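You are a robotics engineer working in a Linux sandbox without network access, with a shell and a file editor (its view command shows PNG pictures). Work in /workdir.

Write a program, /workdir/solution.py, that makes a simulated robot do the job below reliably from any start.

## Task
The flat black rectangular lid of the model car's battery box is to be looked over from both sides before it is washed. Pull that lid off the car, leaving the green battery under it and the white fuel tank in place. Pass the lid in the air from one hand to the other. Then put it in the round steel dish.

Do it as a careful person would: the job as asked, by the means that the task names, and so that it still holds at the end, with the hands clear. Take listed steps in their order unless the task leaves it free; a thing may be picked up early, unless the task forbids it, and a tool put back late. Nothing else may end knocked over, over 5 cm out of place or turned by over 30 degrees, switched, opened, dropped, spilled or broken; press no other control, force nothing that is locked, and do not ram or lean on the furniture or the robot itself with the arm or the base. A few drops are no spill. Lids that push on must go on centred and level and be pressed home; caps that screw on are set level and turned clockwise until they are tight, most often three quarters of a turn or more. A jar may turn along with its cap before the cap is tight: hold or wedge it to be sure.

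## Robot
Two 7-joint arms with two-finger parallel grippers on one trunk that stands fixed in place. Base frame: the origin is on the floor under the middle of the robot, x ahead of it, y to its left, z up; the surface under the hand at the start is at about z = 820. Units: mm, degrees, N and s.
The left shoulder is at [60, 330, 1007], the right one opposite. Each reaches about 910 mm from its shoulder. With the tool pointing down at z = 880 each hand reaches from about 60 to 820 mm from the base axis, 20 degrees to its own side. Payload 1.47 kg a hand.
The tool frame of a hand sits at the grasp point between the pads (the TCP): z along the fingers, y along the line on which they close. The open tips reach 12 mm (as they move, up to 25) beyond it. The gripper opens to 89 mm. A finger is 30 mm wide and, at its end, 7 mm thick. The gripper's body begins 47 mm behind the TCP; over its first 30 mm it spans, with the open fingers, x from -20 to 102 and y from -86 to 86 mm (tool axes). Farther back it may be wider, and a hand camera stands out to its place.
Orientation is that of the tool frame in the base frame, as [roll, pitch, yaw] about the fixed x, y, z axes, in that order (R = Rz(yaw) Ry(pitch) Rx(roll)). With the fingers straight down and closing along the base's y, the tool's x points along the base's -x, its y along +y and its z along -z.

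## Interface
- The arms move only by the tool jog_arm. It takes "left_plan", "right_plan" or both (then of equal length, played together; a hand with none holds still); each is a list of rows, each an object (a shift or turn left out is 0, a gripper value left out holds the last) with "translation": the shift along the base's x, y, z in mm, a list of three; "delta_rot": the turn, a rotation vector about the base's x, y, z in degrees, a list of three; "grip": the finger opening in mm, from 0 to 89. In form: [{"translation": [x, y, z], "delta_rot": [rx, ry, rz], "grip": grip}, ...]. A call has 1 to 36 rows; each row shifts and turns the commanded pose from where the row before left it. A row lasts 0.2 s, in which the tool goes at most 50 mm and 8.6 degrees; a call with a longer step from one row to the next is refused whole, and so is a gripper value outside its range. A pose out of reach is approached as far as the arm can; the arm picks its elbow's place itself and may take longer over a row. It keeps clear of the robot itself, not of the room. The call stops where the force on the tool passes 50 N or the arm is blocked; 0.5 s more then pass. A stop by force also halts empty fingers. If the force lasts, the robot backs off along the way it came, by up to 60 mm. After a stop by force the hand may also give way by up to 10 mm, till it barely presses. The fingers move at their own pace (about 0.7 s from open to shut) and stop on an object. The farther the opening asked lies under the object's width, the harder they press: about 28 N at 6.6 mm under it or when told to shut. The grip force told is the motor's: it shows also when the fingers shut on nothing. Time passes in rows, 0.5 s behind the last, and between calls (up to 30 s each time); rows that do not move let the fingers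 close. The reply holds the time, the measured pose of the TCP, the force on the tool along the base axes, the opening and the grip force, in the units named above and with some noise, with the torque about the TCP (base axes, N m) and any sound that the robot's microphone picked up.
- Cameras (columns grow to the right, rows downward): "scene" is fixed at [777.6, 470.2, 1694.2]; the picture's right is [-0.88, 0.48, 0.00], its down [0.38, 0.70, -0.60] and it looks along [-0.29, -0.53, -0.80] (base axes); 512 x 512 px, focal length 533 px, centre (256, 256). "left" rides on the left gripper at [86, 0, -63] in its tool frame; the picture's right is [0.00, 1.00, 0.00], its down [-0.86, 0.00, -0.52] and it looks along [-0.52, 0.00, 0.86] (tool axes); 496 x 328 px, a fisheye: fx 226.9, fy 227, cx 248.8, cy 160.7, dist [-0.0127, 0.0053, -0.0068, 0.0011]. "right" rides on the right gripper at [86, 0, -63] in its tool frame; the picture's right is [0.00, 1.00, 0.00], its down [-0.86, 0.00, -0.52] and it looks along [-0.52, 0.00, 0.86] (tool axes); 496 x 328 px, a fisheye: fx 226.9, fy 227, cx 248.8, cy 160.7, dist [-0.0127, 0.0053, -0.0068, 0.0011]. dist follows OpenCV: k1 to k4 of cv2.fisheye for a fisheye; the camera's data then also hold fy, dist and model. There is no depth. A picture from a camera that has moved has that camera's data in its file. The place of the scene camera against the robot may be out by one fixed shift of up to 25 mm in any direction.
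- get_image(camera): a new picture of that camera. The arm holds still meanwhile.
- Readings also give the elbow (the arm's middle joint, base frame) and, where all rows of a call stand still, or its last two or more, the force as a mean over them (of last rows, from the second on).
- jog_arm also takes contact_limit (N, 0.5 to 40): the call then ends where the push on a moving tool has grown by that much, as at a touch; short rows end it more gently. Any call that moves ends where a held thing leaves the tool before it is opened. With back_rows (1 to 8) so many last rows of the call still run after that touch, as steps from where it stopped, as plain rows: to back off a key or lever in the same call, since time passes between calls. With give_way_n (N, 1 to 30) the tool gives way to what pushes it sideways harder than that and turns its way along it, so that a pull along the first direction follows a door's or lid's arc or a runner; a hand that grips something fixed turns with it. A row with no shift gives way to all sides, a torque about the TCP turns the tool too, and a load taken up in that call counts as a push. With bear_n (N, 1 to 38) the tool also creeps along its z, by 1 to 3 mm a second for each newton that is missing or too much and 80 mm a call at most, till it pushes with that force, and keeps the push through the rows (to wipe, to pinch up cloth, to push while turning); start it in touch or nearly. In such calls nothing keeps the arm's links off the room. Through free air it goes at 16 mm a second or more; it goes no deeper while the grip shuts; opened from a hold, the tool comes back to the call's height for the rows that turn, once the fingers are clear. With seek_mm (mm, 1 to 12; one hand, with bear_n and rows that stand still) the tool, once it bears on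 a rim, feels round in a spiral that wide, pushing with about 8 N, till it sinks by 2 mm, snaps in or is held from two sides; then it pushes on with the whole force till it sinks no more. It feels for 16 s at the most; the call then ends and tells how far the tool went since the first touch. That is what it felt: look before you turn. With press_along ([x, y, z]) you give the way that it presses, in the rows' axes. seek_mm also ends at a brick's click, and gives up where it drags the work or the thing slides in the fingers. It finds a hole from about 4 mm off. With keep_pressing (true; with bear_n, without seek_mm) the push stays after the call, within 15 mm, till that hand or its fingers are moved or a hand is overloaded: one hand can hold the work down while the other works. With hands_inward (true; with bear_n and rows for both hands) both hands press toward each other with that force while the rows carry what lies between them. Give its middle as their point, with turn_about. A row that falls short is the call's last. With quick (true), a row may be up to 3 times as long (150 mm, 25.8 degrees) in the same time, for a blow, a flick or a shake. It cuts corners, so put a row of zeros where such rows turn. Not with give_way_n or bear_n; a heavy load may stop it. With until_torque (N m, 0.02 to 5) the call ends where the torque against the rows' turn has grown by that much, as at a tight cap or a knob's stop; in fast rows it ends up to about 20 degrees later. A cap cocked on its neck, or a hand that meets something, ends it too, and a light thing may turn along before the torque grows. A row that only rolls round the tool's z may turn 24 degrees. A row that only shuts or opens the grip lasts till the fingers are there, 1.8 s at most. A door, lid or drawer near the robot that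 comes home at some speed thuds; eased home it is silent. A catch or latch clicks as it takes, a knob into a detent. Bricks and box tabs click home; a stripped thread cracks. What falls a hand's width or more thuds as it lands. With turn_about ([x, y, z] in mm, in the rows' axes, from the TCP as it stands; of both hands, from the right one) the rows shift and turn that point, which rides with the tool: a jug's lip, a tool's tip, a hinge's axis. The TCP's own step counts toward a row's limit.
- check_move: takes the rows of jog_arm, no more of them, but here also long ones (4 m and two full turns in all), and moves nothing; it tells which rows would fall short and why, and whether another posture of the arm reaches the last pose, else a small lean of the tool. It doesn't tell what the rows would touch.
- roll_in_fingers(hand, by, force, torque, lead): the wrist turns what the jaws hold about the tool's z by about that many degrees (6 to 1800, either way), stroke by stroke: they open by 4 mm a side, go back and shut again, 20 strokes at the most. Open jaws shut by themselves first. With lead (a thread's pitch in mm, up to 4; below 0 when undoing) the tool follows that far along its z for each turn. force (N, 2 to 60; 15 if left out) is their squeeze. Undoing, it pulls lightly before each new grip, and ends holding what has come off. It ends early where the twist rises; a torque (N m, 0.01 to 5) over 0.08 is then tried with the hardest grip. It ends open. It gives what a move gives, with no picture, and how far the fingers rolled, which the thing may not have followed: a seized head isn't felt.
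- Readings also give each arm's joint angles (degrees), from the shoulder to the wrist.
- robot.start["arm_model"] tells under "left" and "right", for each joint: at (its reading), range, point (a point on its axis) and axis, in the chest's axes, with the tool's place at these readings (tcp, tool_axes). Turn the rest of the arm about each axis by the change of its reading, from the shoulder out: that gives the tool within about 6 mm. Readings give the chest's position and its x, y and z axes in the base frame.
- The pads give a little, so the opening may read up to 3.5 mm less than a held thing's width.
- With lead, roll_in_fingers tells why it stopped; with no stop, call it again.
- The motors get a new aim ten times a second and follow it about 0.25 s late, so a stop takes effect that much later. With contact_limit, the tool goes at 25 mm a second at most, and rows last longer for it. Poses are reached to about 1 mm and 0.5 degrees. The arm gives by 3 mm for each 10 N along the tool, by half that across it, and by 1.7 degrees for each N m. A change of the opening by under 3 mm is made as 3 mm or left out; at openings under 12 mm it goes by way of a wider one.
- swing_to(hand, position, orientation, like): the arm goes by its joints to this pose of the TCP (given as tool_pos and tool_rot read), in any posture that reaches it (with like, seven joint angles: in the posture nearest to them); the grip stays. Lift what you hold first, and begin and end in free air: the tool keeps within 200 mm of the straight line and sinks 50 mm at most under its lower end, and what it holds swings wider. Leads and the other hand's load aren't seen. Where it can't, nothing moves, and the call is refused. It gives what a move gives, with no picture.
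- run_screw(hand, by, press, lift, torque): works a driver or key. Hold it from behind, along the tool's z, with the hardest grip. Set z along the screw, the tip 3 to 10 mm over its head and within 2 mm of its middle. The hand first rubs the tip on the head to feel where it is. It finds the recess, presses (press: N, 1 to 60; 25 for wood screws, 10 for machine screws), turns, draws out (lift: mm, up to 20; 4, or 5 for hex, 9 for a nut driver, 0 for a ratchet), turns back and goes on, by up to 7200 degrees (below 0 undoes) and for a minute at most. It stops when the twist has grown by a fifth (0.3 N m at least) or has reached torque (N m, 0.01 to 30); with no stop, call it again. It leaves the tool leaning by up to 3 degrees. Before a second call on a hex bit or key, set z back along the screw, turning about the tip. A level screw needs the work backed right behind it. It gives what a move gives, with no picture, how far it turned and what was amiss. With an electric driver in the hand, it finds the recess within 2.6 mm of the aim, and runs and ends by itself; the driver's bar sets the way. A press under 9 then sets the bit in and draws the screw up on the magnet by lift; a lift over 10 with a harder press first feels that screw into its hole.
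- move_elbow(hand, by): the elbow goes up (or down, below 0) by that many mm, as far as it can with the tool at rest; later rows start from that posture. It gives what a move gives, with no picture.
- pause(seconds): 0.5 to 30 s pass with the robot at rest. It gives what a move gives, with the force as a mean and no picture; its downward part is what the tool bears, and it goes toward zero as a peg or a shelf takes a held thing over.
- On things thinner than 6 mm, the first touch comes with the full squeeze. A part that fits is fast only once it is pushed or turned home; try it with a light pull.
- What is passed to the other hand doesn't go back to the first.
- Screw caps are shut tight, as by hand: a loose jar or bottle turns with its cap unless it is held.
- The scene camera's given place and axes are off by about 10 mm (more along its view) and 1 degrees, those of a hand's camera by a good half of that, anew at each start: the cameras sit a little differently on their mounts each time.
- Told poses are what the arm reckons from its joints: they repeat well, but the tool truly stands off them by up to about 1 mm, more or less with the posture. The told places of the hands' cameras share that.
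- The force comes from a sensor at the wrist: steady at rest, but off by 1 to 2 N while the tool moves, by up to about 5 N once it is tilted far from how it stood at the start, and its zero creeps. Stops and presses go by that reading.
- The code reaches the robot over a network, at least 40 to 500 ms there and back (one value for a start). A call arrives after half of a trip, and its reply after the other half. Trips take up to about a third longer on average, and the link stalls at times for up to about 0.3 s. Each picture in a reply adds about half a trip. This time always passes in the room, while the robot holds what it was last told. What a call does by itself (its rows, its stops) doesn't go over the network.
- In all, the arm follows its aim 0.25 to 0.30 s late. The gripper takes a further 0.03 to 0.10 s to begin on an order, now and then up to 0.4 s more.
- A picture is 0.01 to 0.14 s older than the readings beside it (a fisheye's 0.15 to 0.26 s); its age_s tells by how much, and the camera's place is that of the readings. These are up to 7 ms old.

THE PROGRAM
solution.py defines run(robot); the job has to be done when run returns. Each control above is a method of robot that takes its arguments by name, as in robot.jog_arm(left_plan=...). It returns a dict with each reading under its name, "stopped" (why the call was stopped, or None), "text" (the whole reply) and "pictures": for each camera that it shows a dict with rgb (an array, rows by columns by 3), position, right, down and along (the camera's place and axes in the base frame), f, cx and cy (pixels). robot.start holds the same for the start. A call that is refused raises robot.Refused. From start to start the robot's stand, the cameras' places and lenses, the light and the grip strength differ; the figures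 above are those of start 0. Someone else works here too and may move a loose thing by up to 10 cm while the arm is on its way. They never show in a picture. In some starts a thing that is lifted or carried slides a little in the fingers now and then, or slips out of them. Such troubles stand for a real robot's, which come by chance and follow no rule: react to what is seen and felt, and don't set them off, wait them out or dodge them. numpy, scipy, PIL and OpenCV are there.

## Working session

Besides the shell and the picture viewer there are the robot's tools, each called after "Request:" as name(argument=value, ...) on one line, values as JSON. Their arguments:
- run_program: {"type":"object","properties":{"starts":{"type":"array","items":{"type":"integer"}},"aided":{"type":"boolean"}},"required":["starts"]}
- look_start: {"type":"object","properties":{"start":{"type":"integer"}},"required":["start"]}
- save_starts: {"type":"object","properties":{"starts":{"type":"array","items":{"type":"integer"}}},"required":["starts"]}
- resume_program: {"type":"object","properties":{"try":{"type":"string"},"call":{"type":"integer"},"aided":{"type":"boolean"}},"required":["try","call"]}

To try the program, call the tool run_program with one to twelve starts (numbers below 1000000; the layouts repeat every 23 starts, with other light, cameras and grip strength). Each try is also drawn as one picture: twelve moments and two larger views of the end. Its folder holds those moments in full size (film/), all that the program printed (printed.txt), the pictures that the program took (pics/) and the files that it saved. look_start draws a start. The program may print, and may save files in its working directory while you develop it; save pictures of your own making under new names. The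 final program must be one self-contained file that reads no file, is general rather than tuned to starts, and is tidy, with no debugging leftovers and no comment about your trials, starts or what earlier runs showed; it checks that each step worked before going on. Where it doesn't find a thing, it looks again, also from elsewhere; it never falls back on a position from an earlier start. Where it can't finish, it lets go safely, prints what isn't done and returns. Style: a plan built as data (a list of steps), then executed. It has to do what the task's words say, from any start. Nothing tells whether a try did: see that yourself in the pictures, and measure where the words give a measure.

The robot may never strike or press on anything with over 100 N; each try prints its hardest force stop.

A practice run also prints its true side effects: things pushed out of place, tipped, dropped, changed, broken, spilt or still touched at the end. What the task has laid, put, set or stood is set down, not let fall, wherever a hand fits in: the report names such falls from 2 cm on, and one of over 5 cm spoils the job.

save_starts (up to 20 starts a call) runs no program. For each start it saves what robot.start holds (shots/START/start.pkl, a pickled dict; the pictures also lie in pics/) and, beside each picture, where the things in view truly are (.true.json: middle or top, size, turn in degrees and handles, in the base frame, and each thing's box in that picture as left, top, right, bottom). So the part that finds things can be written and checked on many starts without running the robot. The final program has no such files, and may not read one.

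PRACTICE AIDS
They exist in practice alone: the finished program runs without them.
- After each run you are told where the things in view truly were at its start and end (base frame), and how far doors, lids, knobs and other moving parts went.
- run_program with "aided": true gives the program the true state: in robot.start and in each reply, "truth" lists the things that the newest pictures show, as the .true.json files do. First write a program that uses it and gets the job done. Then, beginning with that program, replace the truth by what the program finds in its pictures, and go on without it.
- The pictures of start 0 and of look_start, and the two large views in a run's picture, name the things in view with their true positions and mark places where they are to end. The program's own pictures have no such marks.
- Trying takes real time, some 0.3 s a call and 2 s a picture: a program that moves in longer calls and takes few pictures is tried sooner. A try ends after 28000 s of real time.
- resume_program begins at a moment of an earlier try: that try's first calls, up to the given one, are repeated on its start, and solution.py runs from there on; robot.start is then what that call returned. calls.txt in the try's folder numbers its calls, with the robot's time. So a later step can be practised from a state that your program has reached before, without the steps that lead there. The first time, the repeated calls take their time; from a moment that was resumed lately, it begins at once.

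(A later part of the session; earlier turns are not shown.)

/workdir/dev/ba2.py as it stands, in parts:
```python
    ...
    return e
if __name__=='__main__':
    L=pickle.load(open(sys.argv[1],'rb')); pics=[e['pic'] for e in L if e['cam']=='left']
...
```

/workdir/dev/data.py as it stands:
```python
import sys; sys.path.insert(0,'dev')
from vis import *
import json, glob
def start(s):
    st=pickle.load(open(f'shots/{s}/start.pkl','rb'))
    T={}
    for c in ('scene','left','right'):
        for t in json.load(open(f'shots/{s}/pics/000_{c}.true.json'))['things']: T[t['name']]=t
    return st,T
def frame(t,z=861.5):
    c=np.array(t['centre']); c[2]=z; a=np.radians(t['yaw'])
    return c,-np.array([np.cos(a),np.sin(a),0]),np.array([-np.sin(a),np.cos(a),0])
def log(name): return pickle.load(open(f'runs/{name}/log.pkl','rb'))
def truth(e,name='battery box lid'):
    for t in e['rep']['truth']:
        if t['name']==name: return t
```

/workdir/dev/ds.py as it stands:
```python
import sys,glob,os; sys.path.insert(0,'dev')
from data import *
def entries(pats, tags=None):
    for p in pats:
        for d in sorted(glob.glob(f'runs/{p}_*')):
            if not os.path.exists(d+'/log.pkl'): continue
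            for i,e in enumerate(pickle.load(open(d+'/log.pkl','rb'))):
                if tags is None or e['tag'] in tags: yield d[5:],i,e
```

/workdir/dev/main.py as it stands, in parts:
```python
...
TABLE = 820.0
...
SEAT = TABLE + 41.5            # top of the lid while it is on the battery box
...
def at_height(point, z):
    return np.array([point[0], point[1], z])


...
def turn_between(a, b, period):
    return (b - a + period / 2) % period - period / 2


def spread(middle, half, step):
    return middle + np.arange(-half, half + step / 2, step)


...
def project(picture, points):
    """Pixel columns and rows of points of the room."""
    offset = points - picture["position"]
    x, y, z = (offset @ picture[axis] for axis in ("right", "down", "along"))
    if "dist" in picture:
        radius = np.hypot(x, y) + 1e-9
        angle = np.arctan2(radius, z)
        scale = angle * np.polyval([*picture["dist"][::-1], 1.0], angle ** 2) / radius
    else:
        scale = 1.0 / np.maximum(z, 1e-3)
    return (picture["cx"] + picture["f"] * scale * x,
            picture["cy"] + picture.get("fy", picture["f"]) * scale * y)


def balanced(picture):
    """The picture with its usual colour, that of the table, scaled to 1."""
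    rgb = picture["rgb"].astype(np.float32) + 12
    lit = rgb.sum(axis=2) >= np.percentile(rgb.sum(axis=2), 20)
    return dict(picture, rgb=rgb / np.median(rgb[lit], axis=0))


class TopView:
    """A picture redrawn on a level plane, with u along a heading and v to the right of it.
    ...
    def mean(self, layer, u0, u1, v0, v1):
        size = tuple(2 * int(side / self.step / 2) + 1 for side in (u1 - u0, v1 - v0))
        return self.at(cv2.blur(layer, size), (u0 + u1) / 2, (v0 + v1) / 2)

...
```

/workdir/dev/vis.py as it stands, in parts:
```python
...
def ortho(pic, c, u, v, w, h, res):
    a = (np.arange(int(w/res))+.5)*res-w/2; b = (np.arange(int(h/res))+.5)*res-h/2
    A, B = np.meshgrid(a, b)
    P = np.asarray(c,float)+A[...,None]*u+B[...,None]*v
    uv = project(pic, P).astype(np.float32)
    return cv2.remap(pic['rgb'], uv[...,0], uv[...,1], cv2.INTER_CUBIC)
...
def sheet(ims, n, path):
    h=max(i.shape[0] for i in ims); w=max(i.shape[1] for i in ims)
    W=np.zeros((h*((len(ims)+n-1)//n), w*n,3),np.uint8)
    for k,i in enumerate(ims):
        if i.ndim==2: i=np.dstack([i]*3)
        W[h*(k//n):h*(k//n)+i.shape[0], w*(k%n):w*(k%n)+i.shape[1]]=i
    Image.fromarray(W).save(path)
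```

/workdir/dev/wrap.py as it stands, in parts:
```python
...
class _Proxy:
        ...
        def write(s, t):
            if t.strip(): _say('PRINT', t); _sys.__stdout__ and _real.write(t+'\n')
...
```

View /workdir/view/a.png

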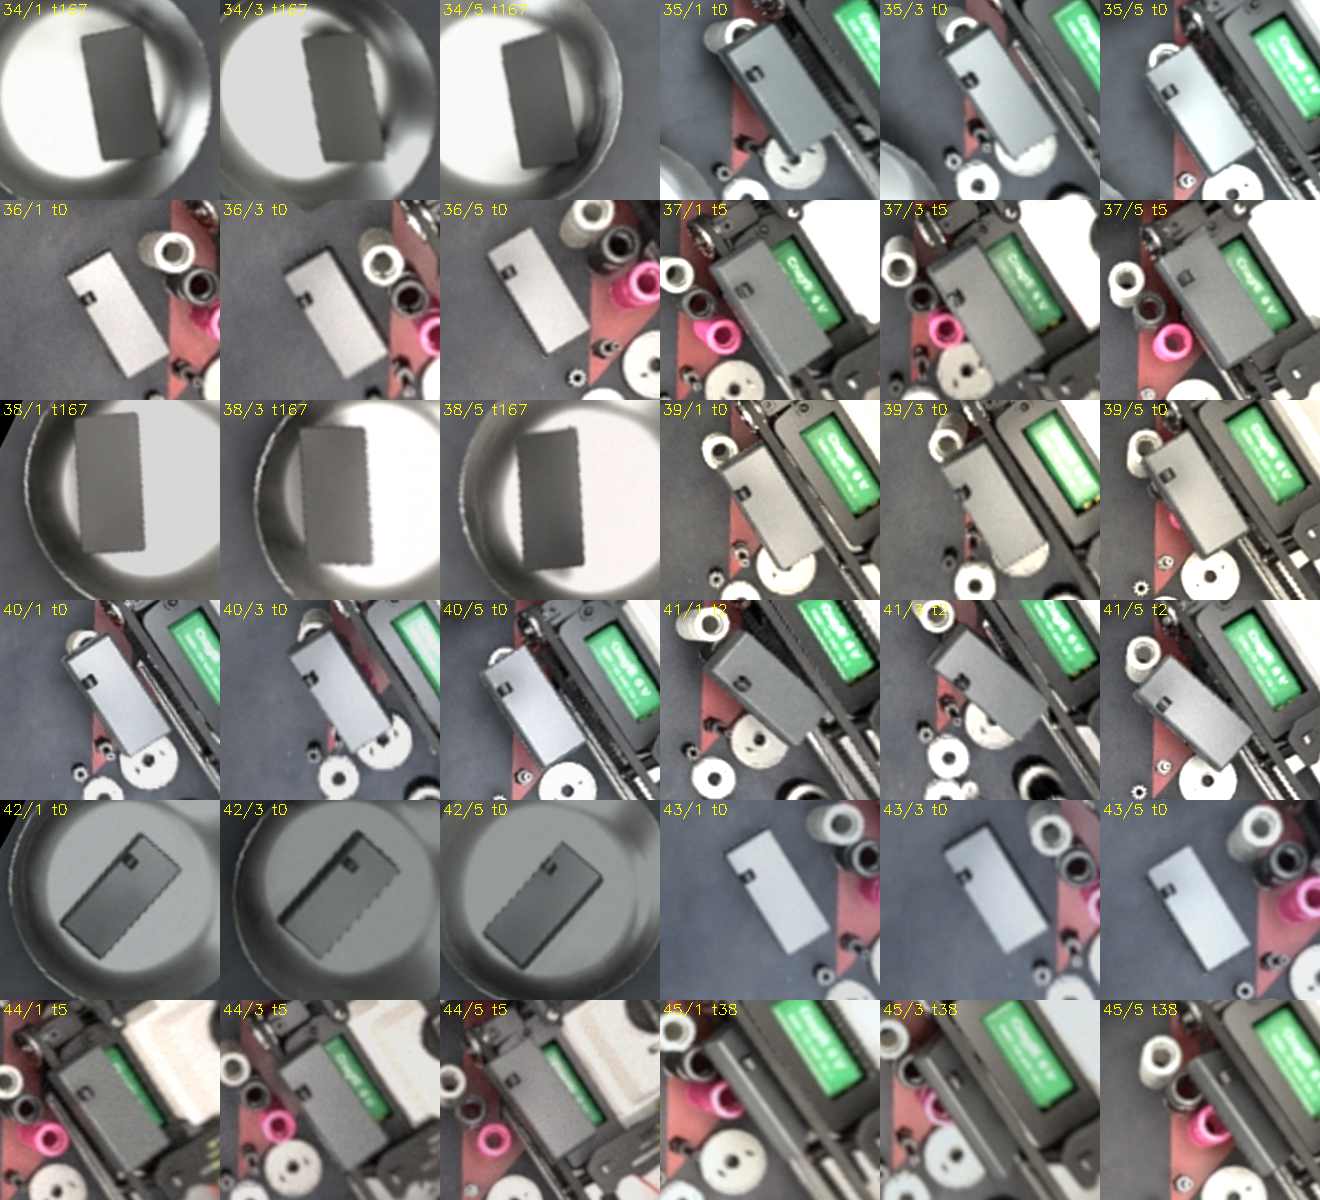

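```bash
cd /workdir && nproc && cat > dev/box.py <<'E'
import sys; sys.path.insert(0,'dev')
from main import *
P=dict(eps=0.03,chroma=2.0,half=(30.3,13.5,3.6),w_in=0.4,w_busy=1.0,w_min=0.5,n0=150000,blurs=(2.8,1.4,0.5))
class EdgeView:
    STEP=0.8
    def __init__(self,picture,centre,reach):
        view=TopView(picture,centre,0,0,reach,self.STEP)
        self.camera,self.centre,self.middle=picture['position'],centre,view.margin
        layers=(view.grey,P['chroma']*np.log(view.red/view.blue),P['chroma']*np.log(view.green**2/(view.red*view.blue))/2)
        slopes=[]
        for layer,s in zip(layers,(0.8,1.3,1.3)):
            down,right=np.gradient(cv2.GaussianBlur(layer,(0,0),s),self.STEP)
            slopes.append(right+1j*down)
        power=sum(np.abs(s)**2 for s in slopes)
        turn=sum(s**2 for s in slopes)/(power+P['eps']**2)
        green=np.clip(3*np.log(view.green/np.maximum(view.red,view.blue)),0,1)
        self.field=np.dstack([turn.real,turn.imag,power/(power+P['eps']**2)+green]).astype(np.float32)
    def soften(self,blur):
        f=cv2.GaussianBlur(self.field,(0,0),blur/self.STEP)
        self.turn=(f[...,0]+1j*f[...,1]).astype(np.complex64); self.busy=f[...,2]
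    def pixel(self,p):
        q=self.camera[:2]+(p[:,:2]-self.camera[:2])*((self.centre[2]-self.camera[2])/(p[:,2:]-self.camera[2]))-self.centre[:2]
        return ((q[:,0]-1j*q[:,1])/self.STEP+self.middle*(1+1j)).astype(np.complex64)
    def along(self,layer,a,b,n):
        q=a[:,None]+(b-a)[:,None]*np.linspace(0.08,0.92,n,dtype=np.float32)
        m=2*self.middle
        return layer[np.clip(q.imag+.5,0,m).astype(int),np.clip(q.real+.5,0,m).astype(int)].mean(axis=1)
    def edge(self,a,b,n):
        return -np.real(self.along(self.turn,a,b,n)*np.conj(b-a)/(b-a+1e-6))
    def rate(self,c,R):
        ax=R*np.sign(np.einsum('ni,nik->nk',self.camera-c,R))[:,None,:]*P['half']
        def corner(*s): return self.pixel(c+ax@np.array(s,float))
        N=corner(1,1,1); A=corner(-1,1,1); B=corner(1,-1,1); H=corner(1,1,-1); AB=corner(-1,-1,1); AH=corner(-1,1,-1); BH=corner(1,-1,-1)
        l0=self.edge(B,AB,9); l1=self.edge(H,AH,9); li=self.edge(N,A,9)
        e0=self.edge(A,AB,4); e1=self.edge(H,BH,4); ei=self.edge(N,B,4)
        w=P['w_in']
        l1=np.maximum(l1,li)*(1-w)+np.minimum(l1,li)*w if w>=0 else l1
        e1=np.maximum(e1,ei)*(1-w)+np.minimum(e1,ei)*w if w>=0 else e1
        busy=np.mean([self.along(self.busy,corner(.85,t,1),corner(-.85,t,1),7) for t in (-.4,.4)],axis=0)
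        return np.array([l0,l1,e0,e1,busy])
def rate_all(views,poses):
    R=Rotation.from_euler('ZYX',poses[:,3:],degrees=True).as_matrix()
    T=np.array([v.rate(poses[:,:3],R) for v in views])
    s=T[:,:4]
    return ((1-P['w_min'])*s.mean(1)+P['w_min']*s.min(1)-P['w_busy']*T[:,4]).mean(0)
def fit(pictures,centre,reach,near=None,ret=False):
    rng=np.random.default_rng(0); n=P['n0']
    views=[EdgeView(p,at_height(centre,TABLE+25),reach+70) for p in pictures]
    poses=np.column_stack([centre[:2]+rng.uniform(-reach,reach,(n,2)),rng.uniform(TABLE,SEAT+8,n),rng.uniform(0,180,n),rng.normal(0,10,n),
                           np.where(rng.random(n)<.7,rng.normal(0,12,n),rng.uniform(-90,90,n))])
    for blur,keep,rounds in zip(P['blurs'],(4000,600,60),(20,40,100)):
        for v in views: v.soften(blur)
        sc=rate_all(views,poses); o=np.argsort(-sc)[:keep]; poses,sc=poses[o],sc[o]
        for _ in range(rounds):
            new=poses+rng.normal(size=poses.shape)*blur*np.array([.7,.7,1.2,1.5,2.5,4])*rng.uniform(.3,1.5,(len(poses),1))
            s=rate_all(views,new); b=s>sc; poses[b],sc[b]=new[b],s[b]
    i=np.argmax(sc)
    return (sc[i],poses[i],views) if ret else (sc[i],poses[i])
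E
cat > dev/t_box.py <<'E'
import sys; sys.path.insert(0,'dev')
from ds import *
import box as B, main as M, time
from multiprocessing import Pool
cv2.setNumThreads(1)
def cases():
    out=[]
    for s in range(34,46):
        L=log(f'017_start{s}'); k=[i for i,e in enumerate(L) if e['tag']=='lost'][0]
        out.append((f'17/{s}',L[k+1:k+4],L[k+4:k+7],truth(L[k+1])))
    for n,a,b in (('016_start0',[5,7,13],[6]),('016_start1',[11,13],[12]),('016_start1',[14,16],[15]),('016_start3',[8,10,11],[9]),('016_start2',[8,10],[9]),('016_start4',[5,7],[6]),('016_start5',[5,7],[6]),('016_start6',[5,7],[6]),('014_start28',[8,10],[9]),('014_start28',[5,7],[6]),('014_start32',[5,7],[6])):
        L=log(n); out.append((n[1:3]+'/'+n[9:],[L[i] for i in a],[L[i] for i in b],truth(L[a[0]])))
    return out
C=cases()
def one(i):
    n,A,Bv,t=C[i]; c=np.array(t['centre']); res=[]; ims=[]
    for V in (A,Bv):
        if len(V)<2: continue
        t0=time.time(); pics=[M.balanced(e['pic']) for e in V]
        s,p,views=B.fit(pics,c+[-25,-15,0],75,ret=True)
        d=p[:3]-c; ok=np.hypot(*d[:2])<16 and abs(M.turn_between(p[3],t['yaw'],180))<10
        res.append((s,d,M.turn_between(t['yaw'],p[3],180),p[4],M.turn_between(0,p[5],180),ok,time.time()-t0))
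        e=V[0]; cc=c.copy(); im=ortho(e['pic'],cc,np.array([1,0,0]),np.array([0,-1,0]),130,110,0.6); im=np.clip(im*(110/np.median(im)),0,255).astype(np.uint8)
        R=Ro.from_euler('ZYX',p[3:],degrees=True).as_matrix(); cam=e['pic']['position']
        for a in (-1,1):
          for b in (-1,1):
            for h in (-1,1):
                q=p[:3]+R@(np.array([a,b,h])*[31,14,4]); q=cam+(q-cam)*(cc[2]-cam[2])/(q[2]-cam[2])-cc
                cv2.circle(im,(int(q[0]/.6+108),int(-q[1]/.6+91)),1,(255,0,0) if h*R[2,2]>0 else (255,255,0),-1)
        cv2.putText(im,n,(2,14),0,0.5,(255,255,0),1); ims.append(im)
    return n,t,res,ims
def run(verbose=True,**kw):
    B.P.update(kw)
    with Pool(4) as p: out=p.map(one,range(len(C)))
    allr=[r for o in out for r in o[2]]
    if verbose:
        for n,t,res,_ in out:
            print(f"{n:6s} t{t['tilt']:3d} "+' | '.join(f"{'  ' if r[5] else 'XX'} {r[0]:.2f} d {r[1][0]:5.1f} {r[1][1]:5.1f} {r[1][2]:5.1f} yaw {r[2]:4.0f} p {r[3]:3.0f} r {r[4]:3.0f}" for r in res))
        sheet([i for o in out for i in o[3]],6,'view/a.png')
    print(kw,'ok',sum(r[5] for r in allr),'of',len(allr),'min ok %.2f'%min(r[0] for r in allr if r[5]),'time %.1f'%np.mean([r[6] for r in allr]),[o[0] for o in out for r in o[2] if not r[5]])
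if __name__=='__main__': run()
E
time python3 dev/t_box.py
```

```text
2
17/34  t167    0.55 d   4.7   3.1   4.3 yaw   -1 p   1 r -15 |    0.59 d  -4.0  -2.1   4.9 yaw   -1 p  -2 r  -4
17/35  t  0    0.52 d   3.9   5.2  -0.3 yaw   -1 p   5 r   8 |    0.55 d  -5.3  -6.2   0.4 yaw   -0 p  -1 r   5
17/36  t  0    0.56 d   3.7  -6.9  -7.0 yaw    2 p  13 r -10 |    0.54 d  -5.9   5.5  -2.6 yaw   -1 p   2 r   7
17/37  t  5    0.53 d  -4.6  -1.3   7.2 yaw   -1 p  -1 r   7 |    0.53 d  -0.4  -1.5   8.1 yaw    0 p   5 r  11
17/38  t167    0.60 d  -2.6   6.8  14.6 yaw    1 p   1 r -22 |    0.63 d   1.8  -5.4  13.5 yaw    0 p  -3 r -15
17/39  t  0    0.52 d   2.6  -7.2 -11.7 yaw   -0 p   4 r  -7 |    0.49 d  -5.7   4.2  -7.3 yaw    0 p   2 r   6
17/40  t  0    0.55 d   7.5  -0.5 -14.1 yaw    0 p   2 r  -6 |    0.56 d  -6.5  -1.4 -10.4 yaw    1 p   0 r   3
17/41  t  2    0.43 d   4.1   4.7  -8.3 yaw   -1 p  -5 r   3 |    0.56 d  -6.5  -5.0 -10.5 yaw    0 p   3 r   7
17/42  t  0    0.62 d   4.9   2.1  -0.4 yaw   -2 p   0 r   5 |    0.64 d  -2.8  -1.5  -1.4 yaw    1 p   3 r -10
17/43  t  0    0.62 d   4.0   4.4  -5.3 yaw   -1 p  -0 r  -7 |    0.59 d  -5.7  -3.2  -4.0 yaw    0 p   2 r  11
17/44  t  5    0.56 d   1.8  -3.7  -4.7 yaw    1 p   2 r  -1 |    0.48 d  -3.0   1.7  -8.0 yaw   -1 p   3 r   9
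17/45  t 38 XX 0.24 d  30.2  44.9  26.8 yaw    2 p   2 r -25 | XX 0.03 d -47.4 -42.9   6.1 yaw   82 p  25 r  48
16/0   t167    0.07 d  -3.5   2.1   7.2 yaw    1 p   3 r -12
16/1   t 15    0.53 d  -4.3   0.5 -11.9 yaw   -0 p  -5 r   2
16/1   t 35 XX 0.14 d  49.5  56.0  -2.4 yaw   -7 p -32 r  82
16/3   t 22    0.54 d   3.6  -3.4  -9.9 yaw    1 p  -2 r -25
16/2   t 56 XX 0.07 d  30.1 -83.0  -4.4 yaw  -62 p -31 r -86
16/4   t167    0.23 d  -3.3  -3.0   4.3 yaw   -2 p   2 r -14
16/5   t  0    0.52 d   2.6 -12.9 -11.7 yaw    1 p   7 r  -3
16/6   t  0    0.51 d  -1.5  -4.6  -4.1 yaw   -1 p  -4 r   9
14/28  t168    0.48 d   1.3  11.8   7.0 yaw    3 p   6 r  -9
14/28  t  5    0.63 d   4.2   7.2 -13.2 yaw    2 p   6 r  -9
14/32  t  0    0.67 d  -2.3   0.1  -4.3 yaw   -0 p  -5 r -14
{} ok 31 of 35 min ok 0.07 time 6.9 ['17/45', '17/45', '16/1', '16/2']
real	1m4.825s
user	1m58.201s
sys	0m5.506s
```

```bash
cd /workdir && cat > dev/t_tab.py <<'E'
import sys; sys.path.insert(0,'dev')
from t_box import *
def curve(pics,c,sc=0.02,s1=1,s2=4):
    def ag(z):
        G=[M.TopView(p,M.at_height(c,z),0,0,110,1).grey for p in pics]
        K=[np.tanh((cv2.GaussianBlur(g,(0,0),s1)-cv2.GaussianBlur(g,(0,0),s2))/sc) for g in G]
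        return np.mean([np.mean(a*b) for i,a in enumerate(K) for b in K[:i]])
    zs=M.spread(820,24,1); return zs,np.array([ag(z) for z in zs])
for n,A,Bv,t in C[:12]:
    c=np.array(t['centre']); o=''
    for kw in (dict(),dict(sc=0.005),dict(sc=0.005,s1=1.5,s2=3)):
      for V in (A,Bv):
        zs,a=curve([M.balanced(e['pic']) for e in V],c,**kw); o+=f' {zs[a.argmax()]-820:4.0f} ({a.max():.2f})'
      o+=' |'
    print(n,o)
E
python3 dev/t_tab.py
```

```text
17/34     9 (0.14)   13 (0.14) |    1 (0.29)    0 (0.27) |    2 (0.19)    1 (0.18) |
17/35     9 (0.15)   10 (0.14) |    8 (0.22)    9 (0.19) |    9 (0.18)    9 (0.16) |
17/36     6 (0.20)    6 (0.18) |    4 (0.27)    4 (0.25) |    4 (0.23)    5 (0.21) |
17/37    15 (0.11)   13 (0.11) |   13 (0.16)   13 (0.15) |   13 (0.13)   13 (0.13) |
17/38    24 (0.13)   21 (0.14) |   13 (0.24)   13 (0.28) |   13 (0.16)   13 (0.19) |
17/39    24 (0.13)    1 (0.14) |   -3 (0.18)    0 (0.19) |   -1 (0.15)    1 (0.17) |
17/40    -5 (0.14)   24 (0.15) |   -6 (0.22)   -5 (0.21) |   -6 (0.18)   -4 (0.18) |
17/41    -2 (0.15)   24 (0.17) |   -4 (0.22)   -4 (0.19) |   -4 (0.19)   -4 (0.17) |
17/42    11 (0.14)   11 (0.14) |    4 (0.24)    5 (0.24) |    5 (0.18)    6 (0.17) |
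17/43     5 (0.19)    5 (0.17) |    2 (0.30)    4 (0.26) |    3 (0.23)    4 (0.21) |
17/44     1 (0.12)   24 (0.14) |    0 (0.16)    2 (0.15) |    1 (0.14)    2 (0.14) |
17/45    22 (0.16)   24 (0.12) |   20 (0.22)   24 (0.17) |   20 (0.19)   24 (0.14) |
```

```bash
cd /workdir && python3 - <<'E'
s=open('dev/box.py').read()
s=s.replace("P=dict(eps=0.03,","P=dict(eps=0.01,k=1.0,kb=3.0,epsb=0.03,sg=0.8,sc=1.3,").replace("half=(30.3,13.5,3.6)","half=(30,13.3,3.6)")
s=s.replace("zip(layers,(0.8,1.3,1.3))","zip(layers,(P['sg'],P['sc'],P['sc']))")
s=s.replace("turn=sum(s**2 for s in slopes)/(power+P['eps']**2)","m=view.margin; noise=np.percentile(power[m//2:-m//2,m//2:-m//2],25); self.noise=noise**.5\n        turn=sum(s**2 for s in slopes)/(power+P['eps']**2+P['k']*noise)")
s=s.replace("power/(power+P['eps']**2)+green","power/(power+P['epsb']**2+P['kb']*noise)+green")
s=s.replace("def fit(pictures,centre,reach,near=None,ret=False):","def fit(pictures,centre,reach,mask=None,ret=False,n=None,keeps=(3000,500,50)):").replace("n=P['n0']","n=n or P['n0']")
s=s.replace("(4000,600,60),(20,40,100)","keeps,(20,40,100)")
s=s.replace("sc=rate_all(views,poses); o=","sc=rate_all(views,poses)-(mask(poses) if mask else 0); o=").replace("s=rate_all(views,new); b","s=rate_all(views,new)-(mask(new) if mask else 0); b")
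open('dev/box.py','w').write(s)
E
cat > dev/t_box2.py <<'E'
import sys; sys.path.insert(0,'dev')
from t_box import *
def two(i):
    n,A,Bv,t=C[i]; c=np.array(t['centre']); pics=[M.balanced(e['pic']) for e in A]
    near=lambda p:(np.hypot(*(p[:,:2]-c[:2]).T)<20)&(np.abs(M.turn_between(p[:,3],t['yaw'],180))<15)
    s,p,v=B.fit(pics,c,14,mask=lambda p:9*~near(p),n=30000,keeps=(500,150,30),ret=True)
    f,q=B.fit(pics,c+[-15,-10,0],70,mask=lambda p:9*near(p),n=60000,keeps=(1500,250,30))
    return n,s,f,p,q-np.r_[c,0,0,0],v[0].noise
def go(v=False,**kw):
    old=dict(B.P); B.P.update(kw)
    with Pool(2) as p: out=p.map(two,range(len(C)))
    B.P.update(old)
    if v:
        for n,s,f,p,q,no in out: print(f'{n:6s} true {s:.2f} roll {M.turn_between(0,p[5],180):3.0f} false {f:.2f} at',q.round(),'noise %.3f'%no)
    S=np.array([o[1] for o in out]); F=np.array([o[2] for o in out]); steep=np.array([o[0] in('17/45','16/2') or i==14 for i,o in enumerate(out)])
    print(kw,'flat min %.2f %.2f'%tuple(np.sort(S[~steep])[:2]),'med %.2f'%np.median(S[~steep]),'steep',S[steep].round(2),F[steep].round(2),'false max %.2f p75 %.2f'%(F.max(),np.percentile(F,75)),'min margin %.2f'%(S-F)[~steep].min(),flush=True)
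if __name__=='__main__':
    go(True)
E
time python3 dev/t_box2.py
```

```text
17/34  true 0.63 roll  -8 false 0.19 at [-31.  -8.   1. 145. -13.  66.] noise 0.007
17/35  true 0.64 roll   9 false 0.24 at [-61. -51. -10. 122. -48. -48.] noise 0.012
17/36  true 0.65 roll  26 false 0.29 at [  2.  -7.  -2. 107.  -2.  41.] noise 0.013
17/37  true 0.65 roll   9 false 0.29 at [ 42.  23.   5. 104.  39. -29.] noise 0.024
17/38  true 0.70 roll -21 false 0.19 at [-82.  55.   4. 157.  32. 105.] noise 0.002
17/39  true 0.60 roll  -8 false 0.09 at [  5.  -6.  -2.  94. -25. -72.] noise 0.015
17/40  true 0.63 roll  -4 false 0.13 at [ 10. -11. -15. 109. -32.  61.] noise 0.011
17/41  true 0.54 roll  10 false 0.20 at [ 54.  49.  13. 126.  -7.   5.] noise 0.023
17/42  true 0.65 roll   7 false 0.31 at [ 5.  3.  5. 34. 20. -0.] noise 0.006
17/43  true 0.70 roll -13 false 0.14 at [-37. -18.  -5.  38.  15. -12.] noise 0.009
17/44  true 0.69 roll   5 false 0.28 at [ 41.  18.  -3. 123.  -2. -17.] noise 0.032
17/45  true 0.27 roll  61 false 0.27 at [ 30.  45.  28. 123.   2. -19.] noise 0.041
16/0   true 0.25 roll  -9 false 0.15 at [-33. -88.  79.  69.  -1. -78.] noise 0.018
16/1   true 0.63 roll  -5 false 0.17 at [ 54.  47.   5. 138. -47.  28.] noise 0.017
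16/1   true 0.30 roll -40 false 0.17 at [ 57.  60.  12. 113.  -3.   4.] noise 0.019
16/3   true 0.65 roll -28 false 0.39 at [ 54.  30.  -1. 127. -10.  -2.] noise 0.024
16/2   true 0.04 roll -30 false 0.12 at [-73.  57.  34.  47.  17.  53.] noise 0.019
16/4   true 0.42 roll  -9 false 0.12 at [-86. -37.  33.  86. -16. -20.] noise 0.018
16/5   true 0.62 roll -12 false 0.20 at [ 10. -33. -29. 128. -14.  45.] noise 0.012
16/6   true 0.67 roll   2 false 0.10 at [-70. -78.  42.  64. -29.  82.] noise 0.017
14/28  true 0.62 roll  -6 false 0.22 at [ -3.  20.  37. 120. -12.  -5.] noise 0.013
14/28  true 0.75 roll  -8 false 0.42 at [ 37.  39.   3. 120.  25. -47.] noise 0.017
14/32  true 0.75 roll -14 false 0.40 at [ 19.  21.   6. 121.  22. -54.] noise 0.011
{} flat min 0.25 0.42 med 0.64 steep [0.27 0.3  0.04] [0.27 0.17 0.12] false max 0.42 p75 0.28 min margin 0.11
real	0m26.197s
user	0m48.571s
sys	0m2.278s
```

```bash
cd /workdir && cat > /tmp/sw.py <<'E'
import sys; sys.path.insert(0,'/workdir/dev')
from t_box2 import *
go(w_busy=0.6)
go(w_min=0.25)
go(w_in=0.0)
go(w_in=0.2)
go(chroma=4.0)
go(chroma=3.0,sc=1.8)
go(k=0.5,eps=0.005)
go(kb=8)
go(sg=0.6)
go(sg=1.1)
go(blurs=(2.8,1.4,0.8))
E
time python3 /tmp/sw.py
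```

```text
{'w_busy': 0.6} flat min 0.35 0.50 med 0.70 steep [0.36 0.39 0.11] [0.42 0.31 0.34] false max 0.42 p75 0.36 min margin 0.13
{'w_min': 0.25} flat min 0.30 0.43 med 0.67 steep [0.31 0.33 0.06] [0.36 0.31 0.22] false max 0.50 p75 0.37 min margin 0.16
{'w_in': 0.0} flat min 0.31 0.46 med 0.69 steep [0.32 0.33 0.06] [0.31 0.27 0.23] false max 0.52 p75 0.33 min margin 0.16
{'w_in': 0.2} flat min 0.28 0.44 med 0.66 steep [0.28 0.33 0.07] [0.29 0.19 0.18] false max 0.48 p75 0.30 min margin 0.11
{'chroma': 4.0} flat min 0.18 0.33 med 0.63 steep [0.25 0.26 0.01] [0.23 0.22 0.13] false max 0.44 p75 0.26 min margin 0.15
{'chroma': 3.0, 'sc': 1.8} flat min 0.28 0.46 med 0.65 steep [0.27 0.31 0.04] [0.26 0.26 0.18] false max 0.42 p75 0.27 min margin 0.16
{'k': 0.5, 'eps': 0.005} flat min 0.29 0.46 med 0.66 steep [0.33 0.34 0.09] [0.26 0.36 0.29] false max 0.44 p75 0.36 min margin 0.10
{'kb': 8} flat min 0.34 0.50 med 0.67 steep [0.34 0.37 0.07] [0.27 0.18 0.23] false max 0.45 p75 0.30 min margin 0.17
{'sg': 0.6} flat min 0.22 0.39 med 0.64 steep [0.27 0.31 0.04] [0.27 0.19 0.19] false max 0.43 p75 0.28 min margin 0.06
{'sg': 1.1} flat min 0.29 0.45 med 0.64 steep [0.28 0.28 0.07] [0.27 0.14 0.14] false max 0.42 p75 0.29 min margin 0.17
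{'blurs': (2.8, 1.4, 0.8)} flat min 0.21 0.35 med 0.58 steep [0.23 0.24 0.03] [0.25 0.16 0.12] false max 0.40 p75 0.25 min margin 0.08
real	4m42.014s
user	8m40.066s
sys	0m23.684s
```

```bash
cd /workdir && python3 - <<'E'
s=open('dev/t_box.py').read()
s=s.replace("truth(L[k+1])))","dict(truth(L[k+1]),seat=frame(truth(L[3])))))").replace("truth(L[a[0]])))","dict(truth(L[a[0]]),seat=frame(truth(L[3])))))")
open('dev/t_box.py','w').write(s)
s=open('dev/t_box2.py').read()
s=s.replace("mask=lambda p:9*near(p),","mask=lambda p:9*(near(p)|((p[:,:3]-t['seat'][0])@t['seat'][2]>18)|(p[:,2]>885)|(p[:,2]<800)),")
open('dev/t_box2.py','w').write(s)
E
cat > /tmp/sw.py <<'E'
import sys; sys.path.insert(0,'/workdir/dev')
from t_box2 import *
go(kb=8,sg=1.0,sc=1.8,chroma=3,w_in=0.2)
go(kb=8,sg=1.2,sc=1.2,chroma=2,w_in=0.0)
go(kb=8,sg=1.2,sc=1.2,chroma=2,w_in=0.3)
go(kb=15,sg=1.2,sc=1.2,chroma=2,w_in=0.3,w_min=0.3)
go(True,kb=8,sg=1.1,sc=1.1,chroma=1.5,w_in=0.5,w_min=0.4,blurs=(2.8,1.2,0.4))
E
time python3 /tmp/sw.py
```

```text
{'kb': 8, 'sg': 1.0, 'sc': 1.8, 'chroma': 3, 'w_in': 0.2} flat min 0.38 0.57 med 0.69 steep [0.39 0.37 0.08] [0.27 0.21 0.2 ] false max 0.43 p75 0.30 min margin 0.20
{'kb': 8, 'sg': 1.2, 'sc': 1.2, 'chroma': 2, 'w_in': 0.0} flat min 0.41 0.56 med 0.71 steep [0.42 0.38 0.17] [0.29 0.23 0.25] false max 0.51 p75 0.32 min margin 0.21
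{'kb': 8, 'sg': 1.2, 'sc': 1.2, 'chroma': 2, 'w_in': 0.3} flat min 0.36 0.52 med 0.67 steep [0.36 0.33 0.07] [0.24 0.17 0.22] false max 0.43 p75 0.26 min margin 0.14
{'kb': 15, 'sg': 1.2, 'sc': 1.2, 'chroma': 2, 'w_in': 0.3, 'w_min': 0.3} flat min 0.43 0.57 med 0.70 steep [0.45 0.39 0.22] [0.39 0.26 0.3 ] false max 0.48 p75 0.39 min margin 0.18
17/34  true 0.65 roll -10 false 0.33 at [  7.   1.  -4.  80.  33. 114.] noise 0.006
17/35  true 0.68 roll   7 false 0.26 at [-73. -45. -20.  27. -54.  43.] noise 0.011
17/36  true 0.69 roll  -3 false 0.27 at [  3.  -7.   1. 107.  -7.   9.] noise 0.012
17/37  true 0.70 roll  10 false 0.12 at [-70. -40. -25. 183. -20.  -6.] noise 0.022
17/38  true 0.70 roll -24 false 0.24 at [ -2.  10.  16.  78.  21. -24.] noise 0.002
17/39  true 0.65 roll -10 false 0.17 at [  4.  -5.  -7.  91. -12. -66.] noise 0.014
17/40  true 0.65 roll -12 false 0.14 at [-69. -70.  -8.  57.   1. -63.] noise 0.010
17/41  true 0.59 roll   1 false 0.22 at [  1.   4.  -5. 124.   0.  38.] noise 0.022
17/42  true 0.70 roll   9 false 0.37 at [  5.   0.   2.  34.  13. -21.] noise 0.005
17/43  true 0.73 roll -15 false 0.20 at [-51. -70.  -4.  82.  -2.  54.] noise 0.008
17/44  true 0.72 roll  -0 false 0.13 at [ 14. -17. -17. 131. -27.  27.] noise 0.028
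17/45  true 0.37 roll  71 false 0.27 at [ 11. -19.  -2. 125.  -4.  81.] noise 0.039
16/0   true 0.38 roll  -8 false 0.18 at [-55. -91.  51.  79.  -1. -78.] noise 0.016
16/1   true 0.69 roll  -3 false 0.23 at [-50.  71.  10. 103.  19. -77.] noise 0.016
16/1   true 0.37 roll -41 false 0.20 at [-77. -78.  22.  48.  -5. -44.] noise 0.018
16/3   true 0.70 roll -32 false 0.35 at [  5.  -3. -14. 103.  24.  -5.] noise 0.022
16/2   true 0.06 roll  -7 false 0.24 at [ -12.  -89.   29.   66.    1. -100.] noise 0.017
16/4   true 0.54 roll -10 false 0.19 at [-87. -38.  32.  84. -16. -17.] noise 0.016
16/5   true 0.65 roll  -8 false 0.26 at [  5.  -9.  -3.  89. -25. -69.] noise 0.011
16/6   true 0.75 roll -15 false 0.18 at [-21.  -8.  -4.  77. -10. -83.] noise 0.015
14/28  true 0.68 roll -12 false 0.31 at [ -1.  20.  27. 124.   3. -25.] noise 0.011
14/28  true 0.80 roll -10 false 0.32 at [  1.   8.  -7. 144.  29.  49.] noise 0.017
14/32  true 0.78 roll  -8 false 0.39 at [ 44. -72. -11. 112. -19.  14.] noise 0.011
{'kb': 8, 'sg': 1.1, 'sc': 1.1, 'chroma': 1.5, 'w_in': 0.5, 'w_min': 0.4, 'blurs': (2.8, 1.2, 0.4)} flat min 0.38 0.54 med 0.69 steep [0.37 0.37 0.06] [0.27 0.2  0.24] false max 0.39 p75 0.29 min margin 0.20
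real	2m17.360s
user	4m13.792s
sys	0m11.200s
```

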